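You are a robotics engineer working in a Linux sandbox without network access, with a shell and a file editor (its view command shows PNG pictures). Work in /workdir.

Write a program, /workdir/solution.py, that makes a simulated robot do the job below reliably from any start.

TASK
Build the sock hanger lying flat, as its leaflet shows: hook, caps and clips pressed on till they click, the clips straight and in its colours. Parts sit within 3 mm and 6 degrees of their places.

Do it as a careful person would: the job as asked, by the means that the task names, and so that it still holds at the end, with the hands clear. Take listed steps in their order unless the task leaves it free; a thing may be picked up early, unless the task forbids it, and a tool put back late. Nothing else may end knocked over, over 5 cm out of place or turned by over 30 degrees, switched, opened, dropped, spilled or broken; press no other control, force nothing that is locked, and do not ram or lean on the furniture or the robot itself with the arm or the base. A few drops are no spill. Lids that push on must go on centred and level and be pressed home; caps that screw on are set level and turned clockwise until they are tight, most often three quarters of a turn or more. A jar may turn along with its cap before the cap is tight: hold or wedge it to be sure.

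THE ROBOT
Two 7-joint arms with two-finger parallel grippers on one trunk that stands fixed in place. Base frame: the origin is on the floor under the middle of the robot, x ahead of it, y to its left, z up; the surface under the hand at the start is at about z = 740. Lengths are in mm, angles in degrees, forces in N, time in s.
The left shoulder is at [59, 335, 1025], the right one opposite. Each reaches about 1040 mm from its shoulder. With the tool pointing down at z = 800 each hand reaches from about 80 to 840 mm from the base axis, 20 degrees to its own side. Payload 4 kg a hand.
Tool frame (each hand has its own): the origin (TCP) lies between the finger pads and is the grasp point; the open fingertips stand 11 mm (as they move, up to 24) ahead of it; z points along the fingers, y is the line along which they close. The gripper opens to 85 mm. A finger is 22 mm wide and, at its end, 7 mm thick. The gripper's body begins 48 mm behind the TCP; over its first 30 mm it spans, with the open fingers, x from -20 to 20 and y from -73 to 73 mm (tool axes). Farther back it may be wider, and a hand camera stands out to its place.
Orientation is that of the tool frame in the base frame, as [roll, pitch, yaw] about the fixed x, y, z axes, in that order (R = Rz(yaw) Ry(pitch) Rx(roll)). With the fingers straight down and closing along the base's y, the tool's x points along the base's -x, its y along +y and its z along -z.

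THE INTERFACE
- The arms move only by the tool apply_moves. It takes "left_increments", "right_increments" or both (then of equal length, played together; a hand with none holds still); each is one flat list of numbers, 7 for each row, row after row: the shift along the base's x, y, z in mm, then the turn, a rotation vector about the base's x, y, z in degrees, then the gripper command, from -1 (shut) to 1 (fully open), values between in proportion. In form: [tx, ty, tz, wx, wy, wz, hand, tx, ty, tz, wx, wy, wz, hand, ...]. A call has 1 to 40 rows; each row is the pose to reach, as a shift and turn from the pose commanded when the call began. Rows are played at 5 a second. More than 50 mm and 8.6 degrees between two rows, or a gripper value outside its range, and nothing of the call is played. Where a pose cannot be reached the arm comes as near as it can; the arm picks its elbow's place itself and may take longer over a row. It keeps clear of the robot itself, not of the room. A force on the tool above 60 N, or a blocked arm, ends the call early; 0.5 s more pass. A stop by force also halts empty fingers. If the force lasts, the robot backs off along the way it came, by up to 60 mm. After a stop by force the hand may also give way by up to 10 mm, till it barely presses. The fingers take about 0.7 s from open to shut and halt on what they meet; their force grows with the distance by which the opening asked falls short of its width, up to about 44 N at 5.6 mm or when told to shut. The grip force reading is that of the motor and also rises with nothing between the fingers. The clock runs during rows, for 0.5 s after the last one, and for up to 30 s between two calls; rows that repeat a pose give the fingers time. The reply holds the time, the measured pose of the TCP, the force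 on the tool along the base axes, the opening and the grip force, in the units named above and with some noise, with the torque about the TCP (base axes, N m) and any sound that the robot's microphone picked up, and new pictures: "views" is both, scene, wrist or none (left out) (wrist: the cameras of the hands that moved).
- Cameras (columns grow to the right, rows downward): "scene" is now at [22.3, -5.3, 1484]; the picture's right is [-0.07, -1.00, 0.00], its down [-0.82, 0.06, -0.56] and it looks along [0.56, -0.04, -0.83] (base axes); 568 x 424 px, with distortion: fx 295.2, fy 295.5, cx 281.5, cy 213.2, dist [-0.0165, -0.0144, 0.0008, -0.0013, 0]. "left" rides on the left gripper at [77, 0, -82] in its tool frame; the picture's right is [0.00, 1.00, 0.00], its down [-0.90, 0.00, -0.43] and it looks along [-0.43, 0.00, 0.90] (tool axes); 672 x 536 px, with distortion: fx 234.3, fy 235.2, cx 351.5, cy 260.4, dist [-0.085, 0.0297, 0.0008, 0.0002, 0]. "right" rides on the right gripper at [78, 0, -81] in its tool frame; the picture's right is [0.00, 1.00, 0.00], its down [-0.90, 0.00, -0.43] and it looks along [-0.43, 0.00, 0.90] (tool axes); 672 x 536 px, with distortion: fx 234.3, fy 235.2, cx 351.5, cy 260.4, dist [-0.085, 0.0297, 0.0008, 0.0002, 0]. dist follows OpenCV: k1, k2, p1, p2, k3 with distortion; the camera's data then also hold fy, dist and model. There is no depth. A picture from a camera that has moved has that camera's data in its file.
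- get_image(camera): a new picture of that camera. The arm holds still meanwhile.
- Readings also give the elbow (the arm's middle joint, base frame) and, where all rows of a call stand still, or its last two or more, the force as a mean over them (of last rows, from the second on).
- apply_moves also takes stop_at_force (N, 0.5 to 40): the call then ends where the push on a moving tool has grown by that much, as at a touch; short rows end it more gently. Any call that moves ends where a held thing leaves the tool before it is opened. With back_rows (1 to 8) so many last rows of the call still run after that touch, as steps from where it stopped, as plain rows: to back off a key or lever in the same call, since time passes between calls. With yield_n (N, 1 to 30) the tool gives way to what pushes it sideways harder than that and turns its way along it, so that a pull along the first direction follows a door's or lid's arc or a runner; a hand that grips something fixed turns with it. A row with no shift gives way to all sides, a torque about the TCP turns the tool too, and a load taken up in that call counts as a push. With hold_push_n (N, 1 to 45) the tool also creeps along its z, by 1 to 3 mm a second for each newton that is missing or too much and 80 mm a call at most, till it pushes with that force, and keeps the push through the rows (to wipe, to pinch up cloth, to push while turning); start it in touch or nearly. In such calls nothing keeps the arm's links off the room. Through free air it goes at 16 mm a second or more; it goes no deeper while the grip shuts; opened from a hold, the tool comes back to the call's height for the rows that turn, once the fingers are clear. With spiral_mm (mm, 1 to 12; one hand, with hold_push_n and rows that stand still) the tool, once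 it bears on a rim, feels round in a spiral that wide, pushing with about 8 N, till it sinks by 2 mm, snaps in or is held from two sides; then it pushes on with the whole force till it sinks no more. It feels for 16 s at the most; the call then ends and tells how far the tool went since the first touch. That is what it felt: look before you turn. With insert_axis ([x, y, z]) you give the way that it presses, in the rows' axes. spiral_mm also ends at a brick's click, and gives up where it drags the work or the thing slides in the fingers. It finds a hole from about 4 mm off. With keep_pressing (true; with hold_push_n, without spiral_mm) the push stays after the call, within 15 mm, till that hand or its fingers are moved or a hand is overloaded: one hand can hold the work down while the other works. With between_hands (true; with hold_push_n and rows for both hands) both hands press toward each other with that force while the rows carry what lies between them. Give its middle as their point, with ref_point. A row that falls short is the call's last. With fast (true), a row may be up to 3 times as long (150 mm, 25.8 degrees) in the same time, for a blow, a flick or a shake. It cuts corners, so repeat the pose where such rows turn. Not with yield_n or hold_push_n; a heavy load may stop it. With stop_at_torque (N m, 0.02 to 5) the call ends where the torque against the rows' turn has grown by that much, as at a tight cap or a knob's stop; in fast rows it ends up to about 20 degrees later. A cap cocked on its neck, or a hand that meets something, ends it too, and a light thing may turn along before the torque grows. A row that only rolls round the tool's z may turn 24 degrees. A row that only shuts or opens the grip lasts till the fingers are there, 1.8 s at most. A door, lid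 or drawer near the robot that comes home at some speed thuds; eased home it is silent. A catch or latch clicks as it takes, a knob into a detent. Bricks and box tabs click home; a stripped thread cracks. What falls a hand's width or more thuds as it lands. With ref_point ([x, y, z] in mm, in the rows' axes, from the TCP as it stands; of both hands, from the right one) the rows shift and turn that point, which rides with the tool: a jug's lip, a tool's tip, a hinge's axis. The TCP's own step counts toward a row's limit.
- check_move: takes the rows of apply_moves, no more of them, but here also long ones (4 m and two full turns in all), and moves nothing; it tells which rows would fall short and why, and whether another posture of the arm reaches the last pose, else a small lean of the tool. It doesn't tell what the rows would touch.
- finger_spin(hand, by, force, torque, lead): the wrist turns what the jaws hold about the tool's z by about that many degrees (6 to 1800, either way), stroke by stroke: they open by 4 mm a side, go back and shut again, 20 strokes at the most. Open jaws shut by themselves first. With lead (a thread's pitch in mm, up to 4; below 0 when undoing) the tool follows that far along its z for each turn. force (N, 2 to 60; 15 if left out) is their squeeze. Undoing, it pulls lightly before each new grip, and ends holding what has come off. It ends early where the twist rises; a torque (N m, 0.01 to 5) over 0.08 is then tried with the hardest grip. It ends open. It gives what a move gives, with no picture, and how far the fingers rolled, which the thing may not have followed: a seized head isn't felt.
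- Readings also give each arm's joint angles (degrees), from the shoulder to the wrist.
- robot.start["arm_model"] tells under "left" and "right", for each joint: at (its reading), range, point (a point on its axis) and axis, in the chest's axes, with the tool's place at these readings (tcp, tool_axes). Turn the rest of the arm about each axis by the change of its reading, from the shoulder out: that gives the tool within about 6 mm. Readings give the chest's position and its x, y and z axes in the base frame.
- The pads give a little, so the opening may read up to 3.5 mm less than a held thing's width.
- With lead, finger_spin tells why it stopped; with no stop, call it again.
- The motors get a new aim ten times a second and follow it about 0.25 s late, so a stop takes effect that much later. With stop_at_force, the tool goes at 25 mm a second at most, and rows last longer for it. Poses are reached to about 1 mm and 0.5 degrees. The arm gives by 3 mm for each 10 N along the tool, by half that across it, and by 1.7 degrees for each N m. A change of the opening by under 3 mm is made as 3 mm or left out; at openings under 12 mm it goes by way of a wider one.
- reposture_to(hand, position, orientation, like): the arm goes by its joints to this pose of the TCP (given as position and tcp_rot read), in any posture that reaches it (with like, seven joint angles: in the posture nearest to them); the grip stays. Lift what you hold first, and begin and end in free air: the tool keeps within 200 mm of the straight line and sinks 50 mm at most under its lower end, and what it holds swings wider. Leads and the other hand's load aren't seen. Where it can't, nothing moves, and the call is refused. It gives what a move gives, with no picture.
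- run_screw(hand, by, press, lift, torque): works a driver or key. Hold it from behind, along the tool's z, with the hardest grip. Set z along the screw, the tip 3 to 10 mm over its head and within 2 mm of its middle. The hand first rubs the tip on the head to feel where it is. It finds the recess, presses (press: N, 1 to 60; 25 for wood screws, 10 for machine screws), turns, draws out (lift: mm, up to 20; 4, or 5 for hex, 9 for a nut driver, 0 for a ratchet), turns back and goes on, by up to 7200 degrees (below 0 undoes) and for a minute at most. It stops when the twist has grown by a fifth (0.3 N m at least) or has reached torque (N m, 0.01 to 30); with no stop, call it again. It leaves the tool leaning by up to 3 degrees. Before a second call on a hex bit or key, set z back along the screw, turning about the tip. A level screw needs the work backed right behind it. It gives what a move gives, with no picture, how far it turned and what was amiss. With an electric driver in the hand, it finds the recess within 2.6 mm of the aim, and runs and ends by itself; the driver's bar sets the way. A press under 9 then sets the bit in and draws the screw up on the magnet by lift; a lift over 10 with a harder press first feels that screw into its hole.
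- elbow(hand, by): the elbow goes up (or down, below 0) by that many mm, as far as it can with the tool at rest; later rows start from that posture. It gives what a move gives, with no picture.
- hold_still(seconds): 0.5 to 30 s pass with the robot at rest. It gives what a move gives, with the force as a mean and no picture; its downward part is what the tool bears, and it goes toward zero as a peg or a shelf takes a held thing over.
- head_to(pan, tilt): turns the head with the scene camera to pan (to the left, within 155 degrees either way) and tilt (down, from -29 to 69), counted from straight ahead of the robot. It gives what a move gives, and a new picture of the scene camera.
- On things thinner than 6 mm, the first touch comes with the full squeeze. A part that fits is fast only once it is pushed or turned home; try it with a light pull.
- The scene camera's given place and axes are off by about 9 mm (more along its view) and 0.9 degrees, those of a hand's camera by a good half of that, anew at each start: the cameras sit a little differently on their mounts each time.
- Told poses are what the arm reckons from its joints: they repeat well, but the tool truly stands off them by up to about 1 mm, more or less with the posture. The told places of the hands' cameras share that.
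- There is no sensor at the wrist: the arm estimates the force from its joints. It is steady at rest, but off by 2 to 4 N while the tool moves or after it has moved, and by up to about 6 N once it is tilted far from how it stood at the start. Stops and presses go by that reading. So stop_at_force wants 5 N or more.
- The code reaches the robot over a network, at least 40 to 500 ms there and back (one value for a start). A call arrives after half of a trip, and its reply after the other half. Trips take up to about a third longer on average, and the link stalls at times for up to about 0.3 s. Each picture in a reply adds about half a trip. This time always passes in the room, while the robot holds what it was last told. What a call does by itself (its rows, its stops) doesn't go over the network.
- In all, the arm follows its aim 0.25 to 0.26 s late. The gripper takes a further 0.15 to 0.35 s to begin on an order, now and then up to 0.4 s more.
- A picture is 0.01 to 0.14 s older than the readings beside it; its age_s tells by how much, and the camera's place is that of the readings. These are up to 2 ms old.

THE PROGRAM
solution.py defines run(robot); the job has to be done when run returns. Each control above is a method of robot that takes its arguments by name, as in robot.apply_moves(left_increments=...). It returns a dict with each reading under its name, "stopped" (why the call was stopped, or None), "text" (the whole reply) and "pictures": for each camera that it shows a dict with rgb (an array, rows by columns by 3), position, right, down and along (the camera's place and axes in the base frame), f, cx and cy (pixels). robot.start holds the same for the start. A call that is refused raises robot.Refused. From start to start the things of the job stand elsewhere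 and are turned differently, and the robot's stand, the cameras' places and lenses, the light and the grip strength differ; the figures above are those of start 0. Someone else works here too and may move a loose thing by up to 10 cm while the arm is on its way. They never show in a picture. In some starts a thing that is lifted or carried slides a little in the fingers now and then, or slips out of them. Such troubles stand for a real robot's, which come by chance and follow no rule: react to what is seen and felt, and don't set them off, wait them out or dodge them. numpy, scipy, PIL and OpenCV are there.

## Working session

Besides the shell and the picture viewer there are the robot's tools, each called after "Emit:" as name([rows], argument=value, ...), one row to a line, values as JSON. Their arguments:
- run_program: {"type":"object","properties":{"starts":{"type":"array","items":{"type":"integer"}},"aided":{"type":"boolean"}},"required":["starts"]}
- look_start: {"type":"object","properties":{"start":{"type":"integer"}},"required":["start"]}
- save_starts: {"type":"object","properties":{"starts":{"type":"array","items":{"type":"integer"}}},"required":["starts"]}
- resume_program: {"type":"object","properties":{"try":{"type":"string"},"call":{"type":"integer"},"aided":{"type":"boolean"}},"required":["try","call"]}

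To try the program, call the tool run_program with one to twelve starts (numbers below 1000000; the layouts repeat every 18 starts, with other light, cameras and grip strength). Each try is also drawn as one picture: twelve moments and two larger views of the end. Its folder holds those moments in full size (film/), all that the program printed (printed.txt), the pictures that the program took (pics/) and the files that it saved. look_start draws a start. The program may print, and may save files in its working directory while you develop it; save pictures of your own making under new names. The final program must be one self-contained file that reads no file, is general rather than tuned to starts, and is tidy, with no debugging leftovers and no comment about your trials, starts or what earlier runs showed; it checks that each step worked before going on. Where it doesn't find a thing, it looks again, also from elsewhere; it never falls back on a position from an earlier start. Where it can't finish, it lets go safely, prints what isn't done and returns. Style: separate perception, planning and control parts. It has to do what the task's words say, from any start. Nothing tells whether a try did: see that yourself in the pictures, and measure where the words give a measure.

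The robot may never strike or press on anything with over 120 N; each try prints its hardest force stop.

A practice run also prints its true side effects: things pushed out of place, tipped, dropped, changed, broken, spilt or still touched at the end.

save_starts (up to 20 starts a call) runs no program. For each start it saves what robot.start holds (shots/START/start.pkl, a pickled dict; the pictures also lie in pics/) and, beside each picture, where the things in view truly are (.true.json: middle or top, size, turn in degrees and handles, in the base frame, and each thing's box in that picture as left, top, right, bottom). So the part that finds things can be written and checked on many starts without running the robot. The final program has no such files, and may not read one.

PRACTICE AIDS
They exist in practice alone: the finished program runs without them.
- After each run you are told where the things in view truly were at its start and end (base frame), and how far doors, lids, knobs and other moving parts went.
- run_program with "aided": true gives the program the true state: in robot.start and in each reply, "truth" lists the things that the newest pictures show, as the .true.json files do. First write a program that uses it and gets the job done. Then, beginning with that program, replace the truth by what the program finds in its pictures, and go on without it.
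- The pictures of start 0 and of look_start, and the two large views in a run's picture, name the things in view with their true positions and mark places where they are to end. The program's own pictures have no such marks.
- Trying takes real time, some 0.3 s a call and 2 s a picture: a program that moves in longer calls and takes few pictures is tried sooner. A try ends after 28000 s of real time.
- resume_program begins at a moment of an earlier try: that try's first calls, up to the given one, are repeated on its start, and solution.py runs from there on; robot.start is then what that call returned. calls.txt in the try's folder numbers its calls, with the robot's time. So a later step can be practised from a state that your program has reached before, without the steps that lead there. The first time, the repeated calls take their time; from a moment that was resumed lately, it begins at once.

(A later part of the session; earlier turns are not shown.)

Emit:
run_program(starts=[221,226,231,233,234,235])

```text
start 221: the program ran to its end; ended at 1052 s after 684 calls; force stops 0; side effects: none; picture: runs/089_start221/film.png
truly, at the start (base frame, mm): white hanger frame middle [715.0, -65.0, 760.0], turned -90.0 degrees; teal hanger bar middle [529.0, -65.0, 760.0], turned -90.0 degrees; grey hanger link middle [728.0, 356.0, 755.0], turned 84.0 degrees; grey hanger link middle [854.0, -494.0, 748.0], turned 1.0 degrees; teal hanger hook middle [765.0, -315.0, 756.0], turned -90.0 degrees; black press cap middle [817.0, 60.0, 755.0], turned -173.0 degrees; black press cap middle [857.0, 241.0, 746.0], turned 101.0 degrees; black press cap middle [858.0, -234.0, 746.0], turned 110.0 degrees; black press cap middle [730.0, -390.0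, 755.0], turned -90.0 degrees; red hanger clip middle [618.0, 107.0, 756.0], turned -180.0 degrees; yellow hanger clip middle [642.0, -464.0, 756.0], turned -74.0 degrees; blue hanger clip middle [559.0, 304.0, 756.0], turned -9.0 degrees; blue hanger clip middle [663.0, -318.0, 756.0], turned -98.0 degrees; yellow hanger clip middle [531.0, -510.0, 756.0], turned -178.0 degrees; red hanger clip middle [694.0, 285.0, 756.0], turned -60.0 degrees; blue hanger clip middle [514.0, -323.0, 756.0], turned -48.0 degrees
truly, at the end (base frame, mm): white hanger frame middle [727.0, -67.0, 760.0], turned -90.0 degrees; teal hanger bar middle [610.0, -67.0, 761.0], turned -90.0 degrees; grey hanger link middle [654.0, 83.0, 766.0], turned 90.0 degrees; grey hanger link middle [653.0, -217.0, 766.0], turned 90.0 degrees; teal hanger hook middle [785.0, -67.0, 756.0], turned -89.0 degrees; black press cap middle [702.0, 83.0, 770.0], turned -172.0 degrees; black press cap middle [606.0, 83.0, 770.0], turned 101.0 degrees; black press cap middle [701.0, -217.0, 770.0], turned 110.0 degrees; black press cap middle [605.0, -217.0, 770.0], turned -91.0 degrees; red hanger clip middle [571.0, -135.0, 756.0], turned -90.0 degrees; yellow hanger clip middle [571.0, -90.0, 756.0], turned -90.0 degrees; blue hanger clip middle [668.0, -44.0, 756.0], turned -90.0 degrees; blue hanger clip middle [571.0, -181.0, 756.0], turned -90.0 degrees; yellow hanger clip middle [572.0, -43.0, 756.0], turned -90.0 degrees; red hanger clip middle [668.0, 48.0, 756.0], turned -90.0 degrees; blue hanger clip middle [572.0, 48.0, 756.0], turned -90.0 degrees
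Trouble: the red clip has slipped out of the fingers
Trouble: the red clip has slipped out of the fingers
Trouble: the fingers met something at the red clip
Trouble: the blue clip has slipped out of the fingers
Trouble: the blue clip has slipped out of the fingers
The sock hanger is built.

start 226: the program ran to its end; ended at 1002 s after 582 calls; force stops 0; side effects: none; picture: runs/089_start226/film.png
truly, at the start (base frame, mm): white hanger frame middle [665.0, 35.0, 760.0], turned -90.0 degrees; teal hanger bar middle [479.0, 35.0, 760.0], turned -90.0 degrees; grey hanger link middle [773.0, 480.0, 754.0], turned -71.0 degrees; grey hanger link middle [758.0, -413.0, 753.0], turned 75.0 degrees; teal hanger hook middle [834.0, -217.0, 747.0], turned -142.0 degrees; black press cap middle [745.0, 304.0, 755.0], turned -25.0 degrees; black press cap middle [825.0, 202.0, 746.0], turned -53.0 degrees; black press cap middle [800.0, -19.0, 746.0], turned 57.0 degrees; black press cap middle [717.0, -206.0, 755.0], turned 111.0 degrees; red hanger clip middle [602.0, 216.0, 756.0], turned 8.0 degrees; yellow hanger clip middle [456.0, -301.0, 756.0], turned -46.0 degrees; blue hanger clip middle [545.0, 297.0, 756.0], turned 18.0 degrees; blue hanger clip middle [563.0, -81.0, 756.0], turned -41.0 degrees; yellow hanger clip middle [505.0, -409.0, 756.0], turned -152.0 degrees; red hanger clip middle [600.0, 416.0, 756.0], turned 1.0 degrees; blue hanger clip middle [482.0, -218.0, 756.0], turned -98.0 degrees
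truly, at the end (base frame, mm): white hanger frame middle [678.0, 27.0, 760.0], turned -91.0 degrees; teal hanger bar middle [562.0, 29.0, 761.0], turned -91.0 degrees; grey hanger link middle [607.0, 179.0, 766.0], turned -91.0 degrees; grey hanger link middle [602.0, -121.0, 766.0], turned 89.0 degrees; teal hanger hook middle [736.0, 27.0, 756.0], turned -90.0 degrees; black press cap middle [560.0, 179.0, 770.0], turned -25.0 degrees; black press cap middle [554.0, -121.0, 770.0], turned -53.0 degrees; black press cap middle [655.0, 178.0, 770.0], turned 86.0 degrees; black press cap middle [650.0, -122.0, 770.0], turned 109.0 degrees; red hanger clip middle [621.0, 143.0, 756.0], turned -91.0 degrees; yellow hanger clip middle [620.0, 98.0, 756.0], turned -91.0 degrees; blue hanger clip middle [618.0, 6.0, 756.0], turned -91.0 degrees; blue hanger clip middle [619.0, 51.0, 756.0], turned -91.0 degrees; yellow hanger clip middle [523.0, 7.0, 756.0], turned -91.0 degrees; red hanger clip middle [617.0, -86.0, 756.0], turned -91.0 degrees; blue hanger clip middle [521.0, -85.0, 756.0], turned -92.0 degrees
The sock hanger is built.

start 231: the program ran to its end; ended at 1049 s after 658 calls; force stops 0; side effects: none; picture: runs/089_start231/film.png
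truly, at the start (base frame, mm): white hanger frame middle [548.0, -13.0, 760.0], turned -86.0 degrees; teal hanger bar middle [420.0, -38.0, 760.0], turned -90.0 degrees; grey hanger link middle [749.0, 365.0, 752.0], turned 64.0 degrees; grey hanger link middle [669.0, -450.0, 755.0], turned -151.0 degrees; teal hanger hook middle [663.0, -277.0, 756.0], turned -134.0 degrees; black press cap middle [666.0, -9.0, 755.0], turned 121.0 degrees; black press cap middle [716.0, 171.0, 755.0], turned 76.0 degrees; black press cap middle [715.0, -74.0, 755.0], turned -86.0 degrees; black press cap middle [753.0, -103.0, 746.0], turned 145.0 degrees; red hanger clip middle [529.0, 401.0, 756.0], turned 11.0 degrees; yellow hanger clip middle [405.0, -336.0, 756.0], turned 84.0 degrees; blue hanger clip middle [423.0, 166.0, 756.0], turned -107.0 degrees; blue hanger clip middle [520.0, -343.0, 756.0], turned -90.0 degrees; yellow hanger clip middle [413.0, -455.0, 756.0], turned 72.0 degrees; red hanger clip middle [569.0, 196.0, 756.0], turned 112.0 degrees; blue hanger clip middle [467.0, -260.0, 756.0], turned -60.0 degrees
truly, at the end (base frame, mm): white hanger frame middle [614.0, -45.0, 760.0], turned -91.0 degrees; teal hanger bar middle [497.0, -45.0, 761.0], turned -91.0 degrees; grey hanger link middle [542.0, 105.0, 766.0], turned -90.0 degrees; grey hanger link middle [539.0, -194.0, 766.0], turned -90.0 degrees; teal hanger hook middle [672.0, -46.0, 756.0], turned -90.0 degrees; black press cap middle [590.0, 105.0, 770.0], turned 118.0 degrees; black press cap middle [494.0, 105.0, 770.0], turned 75.0 degrees; black press cap middle [587.0, -195.0, 770.0], turned -57.0 degrees; black press cap middle [490.0, -195.0, 770.0], turned 170.0 degrees; red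 hanger clip middle [553.0, -160.0, 756.0], turned -90.0 degrees; yellow hanger clip middle [554.0, -114.0, 756.0], turned -91.0 degrees; blue hanger clip middle [555.0, -22.0, 756.0], turned -91.0 degrees; blue hanger clip middle [457.0, -159.0, 756.0], turned -91.0 degrees; yellow hanger clip middle [459.0, -21.0, 756.0], turned -91.0 degrees; red hanger clip middle [556.0, 70.0, 756.0], turned -90.0 degrees; blue hanger clip middle [554.0, -68.0, 756.0], turned -91.0 degrees
Trouble: the black cap has moved
Trouble: the grey link has slipped out of the fingers
Trouble: the yellow clip has slipped out of the fingers
Trouble: the blue clip has slipped out of the fingers
The sock hanger is built.

start 233: the program ran to its end; ended at 1146 s after 630 calls; force stops 0; side effects: none; picture: runs/089_start233/film.png
truly, at the start (base frame, mm): white hanger frame middle [665.0, 35.0, 760.0], turned -90.0 degrees; teal hanger bar middle [497.0, 11.0, 760.0], turned -105.0 degrees; grey hanger link middle [806.0, 415.0, 753.0], turned -106.0 degrees; grey hanger link middle [898.0, -227.0, 746.0], turned -121.0 degrees; teal hanger hook middle [725.0, -382.0, 756.0], turned 91.0 degrees; black press cap middle [769.0, 259.0, 755.0], turned -116.0 degrees; black press cap middle [804.0, 337.0, 746.0], turned -173.0 degrees; black press cap middle [707.0, -196.0, 755.0], turned -119.0 degrees; black press cap middle [799.0, -57.0, 746.0], turned -121.0 degrees; red hanger clip middle [497.0, 290.0, 756.0], turned 169.0 degrees; yellow hanger clip middle [475.0, -248.0, 756.0], turned -101.0 degrees; blue hanger clip middle [593.0, 173.0, 756.0], turned -163.0 degrees; blue hanger clip middle [580.0, -404.0, 756.0], turned 155.0 degrees; yellow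 hanger clip middle [419.0, -348.0, 749.0], turned -101.0 degrees; red hanger clip middle [597.0, 333.0, 756.0], turned 164.0 degrees; blue hanger clip middle [597.0, -20.0, 756.0], turned 17.0 degrees
truly, at the end (base frame, mm): white hanger frame middle [678.0, 35.0, 760.0], turned -90.0 degrees; teal hanger bar middle [561.0, 35.0, 761.0], turned -90.0 degrees; grey hanger link middle [605.0, 185.0, 766.0], turned 90.0 degrees; grey hanger link middle [604.0, -115.0, 766.0], turned -90.0 degrees; teal hanger hook middle [736.0, 35.0, 756.0], turned -89.0 degrees; black press cap middle [653.0, 185.0, 770.0], turned -116.0 degrees; black press cap middle [557.0, 185.0, 770.0], turned -172.0 degrees; black press cap middle [652.0, -115.0, 770.0], turned -119.0 degrees; black press cap middle [556.0, -115.0, 770.0], turned -129.0 degrees; red hanger clip middle [523.0, 104.0, 756.0], turned -90.0 degrees; yellow hanger clip middle [619.0, 104.0, 756.0], turned -90.0 degrees; blue hanger clip middle [619.0, 58.0, 756.0], turned -91.0 degrees; blue hanger clip middle [522.0, -80.0, 756.0], turned -91.0 degrees; yellow hanger clip middle [522.0, 12.0, 756.0], turned -90.0 degrees; red hanger clip middle [619.0, 150.0, 756.0], turned -90.0 degrees; blue hanger clip middle [618.0, 12.0, 756.0], turned -91.0 degrees
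The sock hanger is built.

start 234: the program ran to its end; ended at 1539 s after 834 calls; force stops 0; side effects: none; picture: runs/089_start234/film.png
truly, at the start (base frame, mm): white hanger frame middle [515.0, -15.0, 760.0], turned -90.0 degrees; teal hanger bar middle [329.0, -15.0, 760.0], turned -90.0 degrees; grey hanger link middle [610.0, 408.0, 755.0], turned -35.0 degrees; grey hanger link middle [555.0, -405.0, 755.0], turned -90.0 degrees; teal hanger hook middle [631.0, -113.0, 756.0], turned -53.0 degrees; black press cap middle [505.0, 447.0, 746.0], turned 147.0 degrees; black press cap middle [661.0, 118.0, 746.0], turned -161.0 degrees; black press cap middle [606.0, -205.0, 755.0], turned 31.0 degrees; black press cap middle [738.0, -378.0, 746.0], turned 84.0 degrees; red hanger clip middle [416.0, 39.0, 756.0], turned 10.0 degrees; yellow hanger clip middle [262.0, -233.0, 749.0], turned -78.0 degrees; blue hanger clip middle [425.0, 160.0, 756.0], turned -135.0 degrees; blue hanger clip middle [387.0, -307.0, 756.0], turned 175.0 degrees; yellow hanger clip middle [490.0, -242.0, 756.0], turned -25.0 degrees; red hanger clip middle [430.0, 360.0, 756.0], turned -90.0 degrees; blue hanger clip middle [301.0, -347.0, 756.0], turned 85.0 degrees
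truly, at the end (base frame, mm): white hanger frame middle [526.0, -21.0, 760.0], turned -90.0 degrees; teal hanger bar middle [410.0, -20.0, 761.0], turned -90.0 degrees; grey hanger link middle [454.0, 130.0, 766.0], turned -90.0 degrees; grey hanger link middle [452.0, -170.0, 766.0], turned -90.0 degrees; teal hanger hook middle [584.0, -22.0, 756.0], turned -91.0 degrees; black press cap middle [502.0, 130.0, 770.0], turned 44.0 degrees; black press cap middle [406.0, 130.0, 770.0], turned -75.0 degrees; black press cap middle [500.0, -170.0, 770.0], turned 60.0 degrees; black press cap middle [404.0, -170.0, 770.0], turned 81.0 degrees; red hanger clip middle [371.0, -88.0, 756.0], turned -91.0 degrees; yellow hanger clip middle [371.0, 3.0, 756.0], turned -90.0 degrees; blue hanger clip middle [467.0, 3.0, 756.0], turned -90.0 degrees; blue hanger clip middle [370.0, -135.0, 756.0], turned -90.0 degrees; yellow hanger clip middle [466.0, -89.0, 756.0], turned -90.0 degrees; red hanger clip middle [466.0, -135.0, 756.0], turned -90.0 degrees; blue hanger clip middle [372.0, 95.0, 756.0], turned -90.0 degrees
Trouble: the teal hook has slipped out of the fingers
Trouble: the pin for the frame's left cap wasn't found
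The sock hanger is built.

start 235: the program ran to its end; ended at 1083 s after 620 calls; force stops 0; side effects: none; picture: runs/089_start235/film.png
truly, at the start (base frame, mm): white hanger frame middle [700.0, 85.0, 760.0], turned -89.0 degrees; teal hanger bar middle [514.0, 83.0, 760.0], turned -89.0 degrees; grey hanger link middle [765.0, 479.0, 755.0], turned 98.0 degrees; grey hanger link middle [785.0, -315.0, 755.0], turned -178.0 degrees; teal hanger hook middle [778.0, -137.0, 756.0], turned -43.0 degrees; black press cap middle [873.0, 442.0, 746.0], turned 81.0 degrees; black press cap middle [774.0, 279.0, 755.0], turned -176.0 degrees; black press cap middle [739.0, -336.0, 755.0], turned 174.0 degrees; black press cap middle [840.0, -226.0, 746.0], turned -2.0 degrees; red hanger clip middle [611.0, 128.0, 756.0], turned -17.0 degrees; yellow hanger clip middle [629.0, -333.0, 756.0], turned -46.0 degrees; blue hanger clip middle [563.0, 283.0, 756.0], turned -159.0 degrees; blue hanger clip middle [523.0, -143.0, 756.0], turned 80.0 degrees; yellow hanger clip middle [671.0, -232.0, 756.0], turned 139.0 degrees; red hanger clip middle [509.0, 410.0, 756.0], turned -40.0 degrees; blue hanger clip middle [643.0, -141.0, 756.0], turned 69.0 degrees
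truly, at the end (base frame, mm): white hanger frame middle [708.0, 81.0, 760.0], turned -89.0 degrees; teal hanger bar middle [592.0, 80.0, 761.0], turned -89.0 degrees; grey hanger link middle [633.0, 230.0, 766.0], turned 91.0 degrees; grey hanger link middle [637.0, -70.0, 766.0], turned -89.0 degrees; teal hanger hook middle [766.0, 82.0, 756.0], turned -89.0 degrees; black press cap middle [585.0, 230.0, 770.0], turned 81.0 degrees; black press cap middle [681.0, 231.0, 770.0], turned -175.0 degrees; black press cap middle [589.0, -70.0, 770.0], turned 169.0 degrees; black press cap middle [685.0, -69.0, 770.0], turned -2.0 degrees; red hanger clip middle [650.0, -35.0, 756.0], turned -89.0 degrees; yellow hanger clip middle [553.0, 102.0, 756.0], turned -89.0 degrees; blue hanger clip middle [648.0, 103.0, 756.0], turned -89.0 degrees; blue hanger clip middle [555.0, -36.0, 756.0], turned -90.0 degrees; yellow hanger clip middle [650.0, 11.0, 756.0], turned -89.0 degrees; red hanger clip middle [552.0, 148.0, 756.0], turned -89.0 degrees; blue hanger clip middle [649.0, 57.0, 756.0], turned -89.0 degrees
Trouble: the red clip has moved
Trouble: the red clip has slipped out of the fingers
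Trouble: the teal hook has slipped out of the fingers
The sock hanger is built.
```

```bash
cd /workdir && python3 t_end.py e089.png runs/089_*
```

```text
(no output)
```

View /workdir/v/e089.png

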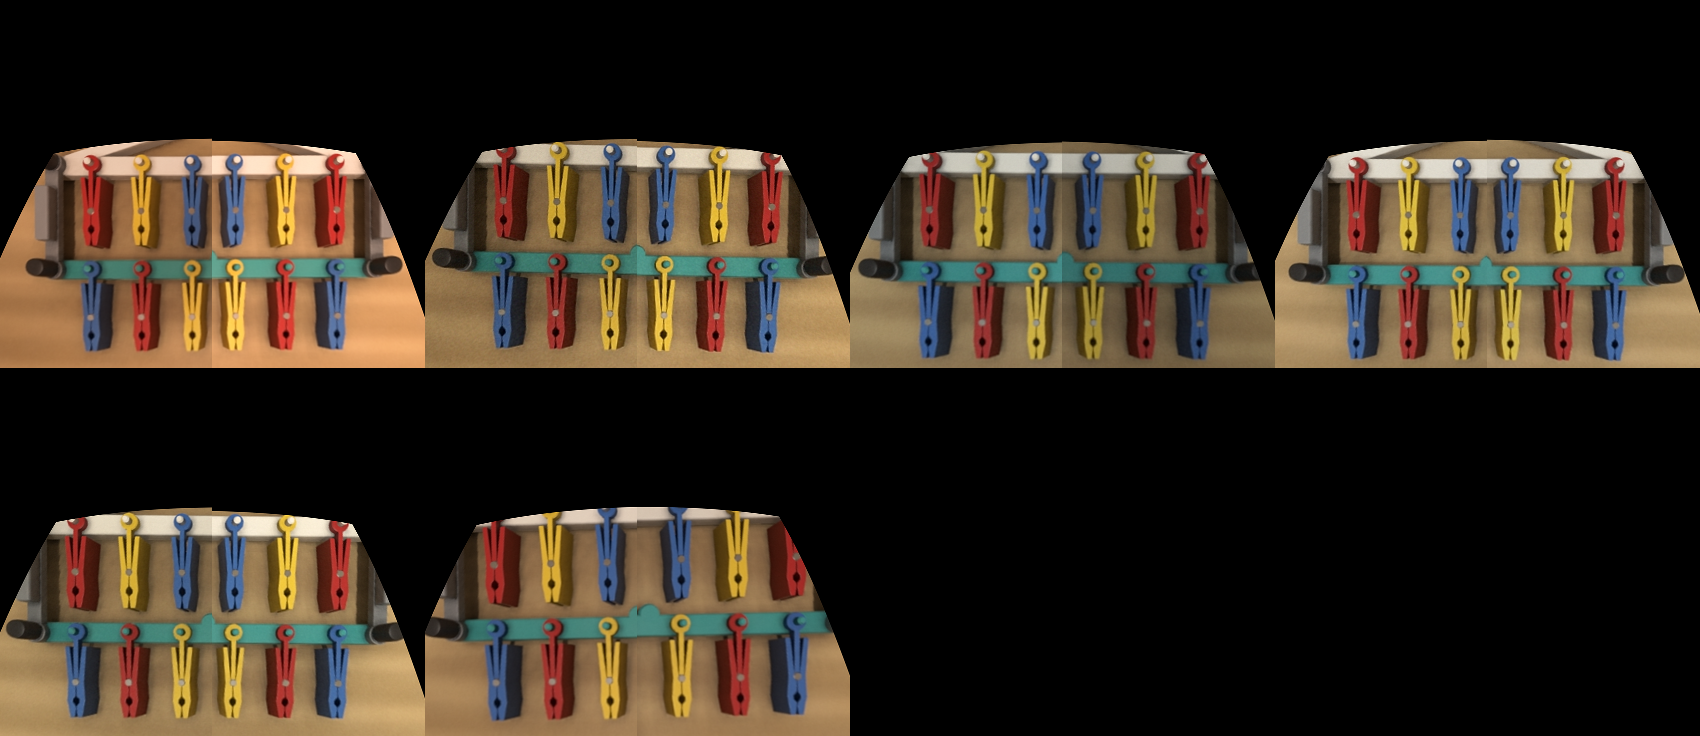

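Emit:
run_program(starts=[222,223,227,228,229,230,232])

```text
start 222: the program ran to its end; ended at 1080 s after 665 calls; force stops 0; side effects: none; picture: runs/090_start222/film.png
truly, at the start (base frame, mm): white hanger frame middle [715.0, -65.0, 760.0], turned -90.0 degrees; teal hanger bar middle [459.0, -10.0, 753.0], turned -91.0 degrees; grey hanger link middle [751.0, 179.0, 755.0], turned -156.0 degrees; grey hanger link middle [783.0, -471.0, 755.0], turned 34.0 degrees; teal hanger hook middle [808.0, -151.0, 756.0], turned 31.0 degrees; black press cap middle [842.0, -46.0, 748.0], turned -92.0 degrees; black press cap middle [742.0, 387.0, 746.0], turned 175.0 degrees; black press cap middle [746.0, -394.0, 755.0], turned -37.0 degrees; black press cap middle [712.0, -257.0, 755.0], turned -26.0 degrees; red hanger clip middle [601.0, 39.0, 756.0], turned 86.0 degrees; yellow hanger clip middle [506.0, -283.0, 756.0], turned 85.0 degrees; blue hanger clip middle [540.0, 378.0, 756.0], turned 1.0 degrees; blue hanger clip middle [648.0, -396.0, 756.0], turned -88.0 degrees; yellow hanger clip middle [615.0, -489.0, 756.0], turned 129.0 degrees; red hanger clip middle [627.0, 94.0, 756.0], turned 93.0 degrees; blue hanger clip middle [594.0, -300.0, 756.0], turned -15.0 degrees
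truly, at the end (base frame, mm): white hanger frame middle [727.0, -68.0, 760.0], turned -90.0 degrees; teal hanger bar middle [610.0, -66.0, 761.0], turned -90.0 degrees; grey hanger link middle [654.0, 83.0, 766.0], turned -90.0 degrees; grey hanger link middle [654.0, -217.0, 766.0], turned 89.0 degrees; teal hanger hook middle [785.0, -67.0, 756.0], turned -88.0 degrees; black press cap middle [606.0, 84.0, 770.0], turned -75.0 degrees; black press cap middle [702.0, 82.0, 770.0], turned 84.0 degrees; black press cap middle [606.0, -216.0, 770.0], turned -38.0 degrees; black press cap middle [701.0, -218.0, 770.0], turned -26.0 degrees; red hanger clip middle [668.0, -182.0, 756.0], turned -91.0 degrees; yellow hanger clip middle [668.0, -136.0, 756.0], turned -91.0 degrees; blue hanger clip middle [668.0, -91.0, 756.0], turned -90.0 degrees; blue hanger clip middle [572.0, 49.0, 756.0], turned -90.0 degrees; yellow hanger clip middle [572.0, -43.0, 756.0], turned -90.0 degrees; red hanger clip middle [572.0, -135.0, 756.0], turned -90.0 degrees; blue hanger clip middle [572.0, -181.0, 756.0], turned -90.0 degrees
The sock hanger is built.

start 223: the program ran to its end; ended at 1119 s after 600 calls; force stops 0; side effects: none; picture: runs/090_start223/film.png
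truly, at the start (base frame, mm): white hanger frame middle [665.0, 35.0, 760.0], turned -90.0 degrees; teal hanger bar middle [524.0, 2.0, 760.0], turned 91.0 degrees; grey hanger link middle [737.0, 262.0, 755.0], turned 166.0 degrees; grey hanger link middle [735.0, -201.0, 755.0], turned 69.0 degrees; teal hanger hook middle [758.0, -83.0, 756.0], turned 168.0 degrees; black press cap middle [807.0, 393.0, 746.0], turned 89.0 degrees; black press cap middle [743.0, 61.0, 755.0], turned -126.0 degrees; black press cap middle [699.0, -327.0, 755.0], turned 136.0 degrees; black press cap middle [832.0, -281.0, 746.0], turned 37.0 degrees; red hanger clip middle [469.0, 129.0, 756.0], turned 6.0 degrees; yellow hanger clip middle [471.0, -191.0, 756.0], turned -6.0 degrees; blue hanger clip middle [461.0, 461.0, 756.0], turned -130.0 degrees; blue hanger clip middle [580.0, -270.0, 756.0], turned -90.0 degrees; yellow hanger clip middle [481.0, -411.0, 755.0], turned 7.0 degrees; red hanger clip middle [597.0, 235.0, 756.0], turned -85.0 degrees; blue hanger clip middle [646.0, -181.0, 756.0], turned 172.0 degrees
truly, at the end (base frame, mm): white hanger frame middle [676.0, 33.0, 760.0], turned -91.0 degrees; teal hanger bar middle [559.0, 35.0, 761.0], turned -90.0 degrees; grey hanger link middle [604.0, 184.0, 766.0], turned 89.0 degrees; grey hanger link middle [601.0, -116.0, 766.0], turned 89.0 degrees; teal hanger hook middle [734.0, 32.0, 756.0], turned -91.0 degrees; black press cap middle [556.0, 185.0, 770.0], turned 88.0 degrees; black press cap middle [653.0, 183.0, 770.0], turned -127.0 degrees; black press cap middle [553.0, -115.0, 770.0], turned 140.0 degrees; black press cap middle [649.0, -117.0, 770.0], turned 36.0 degrees; red hanger clip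 middle [615.0, -81.0, 756.0], turned -91.0 degrees; yellow hanger clip middle [616.0, -36.0, 756.0], turned -90.0 degrees; blue hanger clip middle [617.0, 11.0, 756.0], turned -91.0 degrees; blue hanger clip middle [522.0, 151.0, 756.0], turned -91.0 degrees; yellow hanger clip middle [520.0, 13.0, 756.0], turned -91.0 degrees; red hanger clip middle [618.0, 148.0, 756.0], turned -91.0 degrees; blue hanger clip middle [520.0, -79.0, 756.0], turned -91.0 degrees
Trouble: the black cap has moved
The sock hanger is built.

start 227: the program ran to its end; ended at 928 s after 582 calls; force stops 0; side effects: none; picture: runs/090_start227/film.png
truly, at the start (base frame, mm): white hanger frame middle [615.0, -65.0, 760.0], turned -90.0 degrees; teal hanger bar middle [429.0, -65.0, 760.0], turned -90.0 degrees; grey hanger link middle [635.0, 223.0, 755.0], turned -27.0 degrees; grey hanger link middle [685.0, -491.0, 755.0], turned -12.0 degrees; teal hanger hook middle [705.0, -319.0, 756.0], turned -120.0 degrees; black press cap middle [683.0, 106.0, 755.0], turned 109.0 degrees; black press cap middle [713.0, 223.0, 755.0], turned -40.0 degrees; black press cap middle [751.0, -68.0, 746.0], turned 177.0 degrees; black press cap middle [754.0, -442.0, 746.0], turned -154.0 degrees; red hanger clip middle [431.0, 300.0, 756.0], turned 110.0 degrees; yellow hanger clip middle [585.0, -297.0, 756.0], turned 163.0 degrees; blue hanger clip middle [515.0, 127.0, 756.0], turned 73.0 degrees; blue hanger clip middle [566.0, -370.0, 756.0], turned -77.0 degrees; yellow hanger clip middle [579.0, -490.0, 756.0], turned 164.0 degrees; red hanger clip middle [388.0, 385.0, 753.0], turned -122.0 degrees; blue hanger clip middle [441.0, -270.0, 756.0], turned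 -102.0 degrees
truly, at the end (base frame, mm): white hanger frame middle [626.0, -64.0, 760.0], turned -90.0 degrees; teal hanger bar middle [509.0, -64.0, 761.0], turned -90.0 degrees; grey hanger link middle [552.0, 86.0, 766.0], turned -90.0 degrees; grey hanger link middle [552.0, -214.0, 766.0], turned -90.0 degrees; teal hanger hook middle [684.0, -64.0, 756.0], turned -89.0 degrees; black press cap middle [600.0, 86.0, 770.0], turned 109.0 degrees; black press cap middle [504.0, 86.0, 770.0], turned -42.0 degrees; black press cap middle [504.0, -214.0, 770.0], turned 176.0 degrees; black press cap middle [601.0, -214.0, 770.0], turned -156.0 degrees; red hanger clip middle [567.0, -179.0, 756.0], turned -90.0 degrees; yellow hanger clip middle [567.0, -133.0, 756.0], turned -90.0 degrees; blue hanger clip middle [566.0, -41.0, 756.0], turned -89.0 degrees; blue hanger clip middle [470.0, -179.0, 756.0], turned -90.0 degrees; yellow hanger clip middle [470.0, -87.0, 756.0], turned -90.0 degrees; red hanger clip middle [470.0, 5.0, 756.0], turned -90.0 degrees; blue hanger clip middle [566.0, -87.0, 756.0], turned -90.0 degrees
Trouble: the black cap has moved
The sock hanger is built.

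start 228: the program ran to its end; ended at 1149 s after 693 calls; force stops 0; side effects: none; picture: runs/090_start228/film.png
truly, at the start (base frame, mm): white hanger frame middle [665.0, -15.0, 760.0], turned -90.0 degrees; teal hanger bar middle [479.0, -15.0, 760.0], turned -90.0 degrees; grey hanger link middle [769.0, 138.0, 755.0], turned 118.0 degrees; grey hanger link middle [702.0, -443.0, 755.0], turned -155.0 degrees; teal hanger hook middle [772.0, -129.0, 756.0], turned 95.0 degrees; black press cap middle [901.0, 228.0, 746.0], turned 83.0 degrees; black press cap middle [662.0, 182.0, 755.0], turned 168.0 degrees; black press cap middle [706.0, -335.0, 755.0], turned -87.0 degrees; black press cap middle [809.0, -333.0, 746.0], turned -88.0 degrees; red hanger clip middle [423.0, 158.0, 749.0], turned -89.0 degrees; yellow hanger clip middle [449.0, -236.0, 756.0], turned 128.0 degrees; blue hanger clip middle [605.0, 77.0, 756.0], turned -5.0 degrees; blue hanger clip middle [573.0, -74.0, 756.0], turned -167.0 degrees; yellow hanger clip middle [515.0, -332.0, 756.0], turned -67.0 degrees; red hanger clip middle [573.0, 349.0, 756.0], turned 79.0 degrees; blue hanger clip middle [508.0, -432.0, 756.0], turned -60.0 degrees
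truly, at the end (base frame, mm): white hanger frame middle [678.0, -14.0, 760.0], turned -90.0 degrees; teal hanger bar middle [561.0, -14.0, 761.0], turned -90.0 degrees; grey hanger link middle [604.0, 135.0, 766.0], turned 90.0 degrees; grey hanger link middle [605.0, -164.0, 766.0], turned -90.0 degrees; teal hanger hook middle [736.0, -14.0, 756.0], turned -90.0 degrees; black press cap middle [653.0, -164.0, 770.0], turned 83.0 degrees; black press cap middle [652.0, 136.0, 770.0], turned 166.0 degrees; black press cap middle [557.0, -164.0, 770.0], turned -87.0 degrees; black press cap middle [556.0, 136.0, 770.0], turned -88.0 degrees; red hanger clip middle [523.0, -83.0, 756.0], turned -91.0 degrees; yellow hanger clip middle [619.0, -83.0, 756.0], turned -90.0 degrees; blue hanger clip middle [522.0, 100.0, 756.0], turned -89.0 degrees; blue hanger clip middle [619.0, -37.0, 756.0], turned -90.0 degrees; yellow hanger clip middle [619.0, 55.0, 756.0], turned -89.0 degrees; red hanger clip middle [618.0, 101.0, 756.0], turned -89.0 degrees; blue hanger clip middle [619.0, 9.0, 756.0], turned -90.0 degrees
Trouble: the fingers met something at the yellow clip
Trouble: the yellow clip has moved
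Trouble: the part for the frame's clip 5 is held badly
Trouble: the part for the bar's clip 6 is held badly
The sock hanger is built.

start 229: the program ran to its end; ended at 1206 s after 607 calls; force stops 0; side effects: none; picture: runs/090_start229/film.png
truly, at the start (base frame, mm): white hanger frame middle [613.0, -75.0, 760.0], turned -80.0 degrees; teal hanger bar middle [473.0, -71.0, 760.0], turned -72.0 degrees; grey hanger link middle [750.0, 2.0, 755.0], turned -154.0 degrees; grey hanger link middle [719.0, -542.0, 755.0], turned -25.0 degrees; teal hanger hook middle [703.0, -345.0, 756.0], turned -125.0 degrees; black press cap middle [700.0, 303.0, 755.0], turned 64.0 degrees; black press cap middle [808.0, 291.0, 746.0], turned -160.0 degrees; black press cap middle [716.0, -162.0, 755.0], turned -173.0 degrees; black press cap middle [714.0, -217.0, 755.0], turned 8.0 degrees; red hanger clip middle [479.0, 201.0, 756.0], turned -120.0 degrees; yellow hanger clip middle [458.0, -392.0, 756.0], turned -121.0 degrees; blue hanger clip middle [648.0, 142.0, 756.0], turned 72.0 degrees; blue hanger clip middle [580.0, -420.0, 756.0], turned -90.0 degrees; yellow hanger clip middle [548.0, -541.0, 756.0], turned -69.0 degrees; red hanger clip middle [581.0, 204.0, 756.0], turned 100.0 degrees; blue hanger clip middle [541.0, -313.0, 756.0], turned -41.0 degrees
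truly, at the end (base frame, mm): white hanger frame middle [680.0, -113.0, 760.0], turned -89.0 degrees; teal hanger bar middle [563.0, -114.0, 761.0], turned -90.0 degrees; grey hanger link middle [605.0, 36.0, 766.0], turned -89.0 degrees; grey hanger link middle [608.0, -263.0, 766.0], turned -90.0 degrees; teal hanger hook middle [738.0, -113.0, 756.0], turned -89.0 degrees; black press cap middle [653.0, 37.0, 770.0], turned 65.0 degrees; black press cap middle [557.0, 35.0, 770.0], turned -159.0 degrees; black press cap middle [559.0, -264.0, 770.0], turned -172.0 degrees; black press cap middle [656.0, -263.0, 770.0], turned 9.0 degrees; red hanger clip middle [524.0, -46.0, 756.0], turned -90.0 degrees; yellow hanger clip middle [621.0, -182.0, 756.0], turned -90.0 degrees; blue hanger clip middle [523.0, 0.0, 756.0], turned -89.0 degrees; blue hanger clip middle [620.0, -91.0, 756.0], turned -89.0 degrees; yellow hanger clip middle [524.0, -138.0, 756.0], turned -90.0 degrees; red hanger clip middle [619.0, 1.0, 756.0], turned -89.0 degrees; blue hanger clip middle [621.0, -136.0, 756.0], turned -90.0 degrees
Trouble: the teal bar has slipped out of the fingers
Trouble: the yellow clip has moved
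Trouble: the red clip has slipped out of the fingers
Trouble: the blue clip has slipped out of the fingers
The sock hanger is built.

start 230: the program ran to its end; ended at 1269 s after 762 calls; force stops 0; side effects: none; picture: runs/090_start230/film.png
truly, at the start (base frame, mm): white hanger frame middle [715.0, -13.0, 760.0], turned -89.0 degrees; teal hanger bar middle [471.0, 79.0, 757.0], turned 84.0 degrees; grey hanger link middle [770.0, 229.0, 755.0], turned 69.0 degrees; grey hanger link middle [781.0, -423.0, 755.0], turned 123.0 degrees; teal hanger hook middle [736.0, -238.0, 756.0], turned -116.0 degrees; black press cap middle [717.0, 420.0, 755.0], turned -44.0 degrees; black press cap middle [752.0, 372.0, 755.0], turned 122.0 degrees; black press cap middle [819.0, -334.0, 755.0], turned 95.0 degrees; black press cap middle [903.0, -295.0, 746.0], turned 21.0 degrees; red hanger clip middle [549.0, 228.0, 756.0], turned 179.0 degrees; yellow hanger clip middle [518.0, -206.0, 756.0], turned -31.0 degrees; blue hanger clip middle [648.0, 124.0, 756.0], turned -9.0 degrees; blue hanger clip middle [625.0, -209.0, 756.0], turned -50.0 degrees; yellow hanger clip middle [503.0, -460.0, 755.0], turned 35.0 degrees; red hanger clip middle [515.0, 379.0, 756.0], turned 140.0 degrees; blue hanger clip middle [602.0, -119.0, 756.0], turned -135.0 degrees
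truly, at the end (base frame, mm): white hanger frame middle [726.0, -10.0, 760.0], turned -89.0 degrees; teal hanger bar middle [610.0, -11.0, 761.0], turned -89.0 degrees; grey hanger link middle [651.0, 139.0, 766.0], turned 90.0 degrees; grey hanger link middle [655.0, -161.0, 766.0], turned 90.0 degrees; teal hanger hook middle [784.0, -11.0, 756.0], turned -91.0 degrees; black press cap middle [603.0, 139.0, 770.0], turned -108.0 degrees; black press cap middle [699.0, 139.0, 770.0], turned 123.0 degrees; black press cap middle [703.0, -161.0, 770.0], turned 97.0 degrees; black press cap middle [607.0, -161.0, 770.0], turned 136.0 degrees; red hanger clip middle [666.0, 104.0, 756.0], turned -89.0 degrees; yellow hanger clip middle [666.0, 58.0, 756.0], turned -89.0 degrees; blue hanger clip middle [667.0, 12.0, 756.0], turned -89.0 degrees; blue hanger clip middle [667.0, -34.0, 756.0], turned -90.0 degrees; yellow hanger clip middle [571.0, 12.0, 756.0], turned -89.0 degrees; red hanger clip middle [570.0, 58.0, 756.0], turned -89.0 degrees; blue hanger clip middle [573.0, -126.0, 756.0], turned -90.0 degrees
Trouble: the blue clip has slipped out of the fingers
Trouble: the black cap has slipped out of the fingers
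Trouble: the black cap has slipped out of the fingers
The sock hanger is built.

start 232: the program ran to its end; ended at 1119 s after 616 calls; force stops 0; side effects: none; picture: runs/090_start232/film.png
truly, at the start (base frame, mm): white hanger frame middle [711.0, -111.0, 760.0], turned -90.0 degrees; teal hanger bar middle [525.0, -112.0, 760.0], turned -90.0 degrees; grey hanger link middle [819.0, 221.0, 755.0], turned -30.0 degrees; grey hanger link middle [820.0, -526.0, 755.0], turned -89.0 degrees; teal hanger hook middle [787.0, -348.0, 756.0], turned 105.0 degrees; black press cap middle [843.0, 75.0, 746.0], turned 121.0 degrees; black press cap middle [784.0, 325.0, 755.0], turned -142.0 degrees; black press cap middle [861.0, -203.0, 746.0], turned -158.0 degrees; black press cap middle [777.0, -268.0, 755.0], turned 90.0 degrees; red hanger clip middle [515.0, 240.0, 756.0], turned 119.0 degrees; yellow hanger clip middle [464.0, -193.0, 749.0], turned -82.0 degrees; blue hanger clip middle [627.0, 245.0, 756.0], turned -5.0 degrees; blue hanger clip middle [588.0, -549.0, 757.0], turned -6.0 degrees; yellow hanger clip middle [520.0, -508.0, 756.0], turned 117.0 degrees; red hanger clip middle [614.0, -15.0, 756.0], turned -176.0 degrees; blue hanger clip middle [578.0, -191.0, 756.0], turned 21.0 degrees
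truly, at the end (base frame, mm): white hanger frame middle [722.0, -113.0, 760.0], turned -89.0 degrees; teal hanger bar middle [605.0, -117.0, 761.0], turned -89.0 degrees; grey hanger link middle [645.0, 35.0, 766.0], turned -88.0 degrees; grey hanger link middle [652.0, -265.0, 766.0], turned -88.0 degrees; teal hanger hook middle [780.0, -111.0, 756.0], turned -88.0 degrees; black press cap middle [693.0, 36.0, 770.0], turned 123.0 degrees; black press cap middle [597.0, 33.0, 770.0], turned -138.0 degrees; black press cap middle [604.0, -267.0, 770.0], turned -160.0 degrees; black press cap middle [701.0, -263.0, 770.0], turned 92.0 degrees; red hanger clip middle [565.0, -49.0, 756.0], turned -89.0 degrees; yellow hanger clip middle [567.0, -141.0, 756.0], turned -89.0 degrees; blue hanger clip middle [662.0, -92.0, 756.0], turned -88.0 degrees; blue hanger clip middle [569.0, -233.0, 756.0], turned -89.0 degrees; yellow hanger clip middle [661.0, -45.0, 756.0], turned -88.0 degrees; red hanger clip middle [660.0, 0.0, 756.0], turned -88.0 degrees; blue hanger clip middle [664.0, -137.0, 756.0], turned -88.0 degrees
The sock hanger is built.
```

```bash
cd /workdir && python3 t_end.py e090.png runs/090_*
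```

```text
(no output)
```

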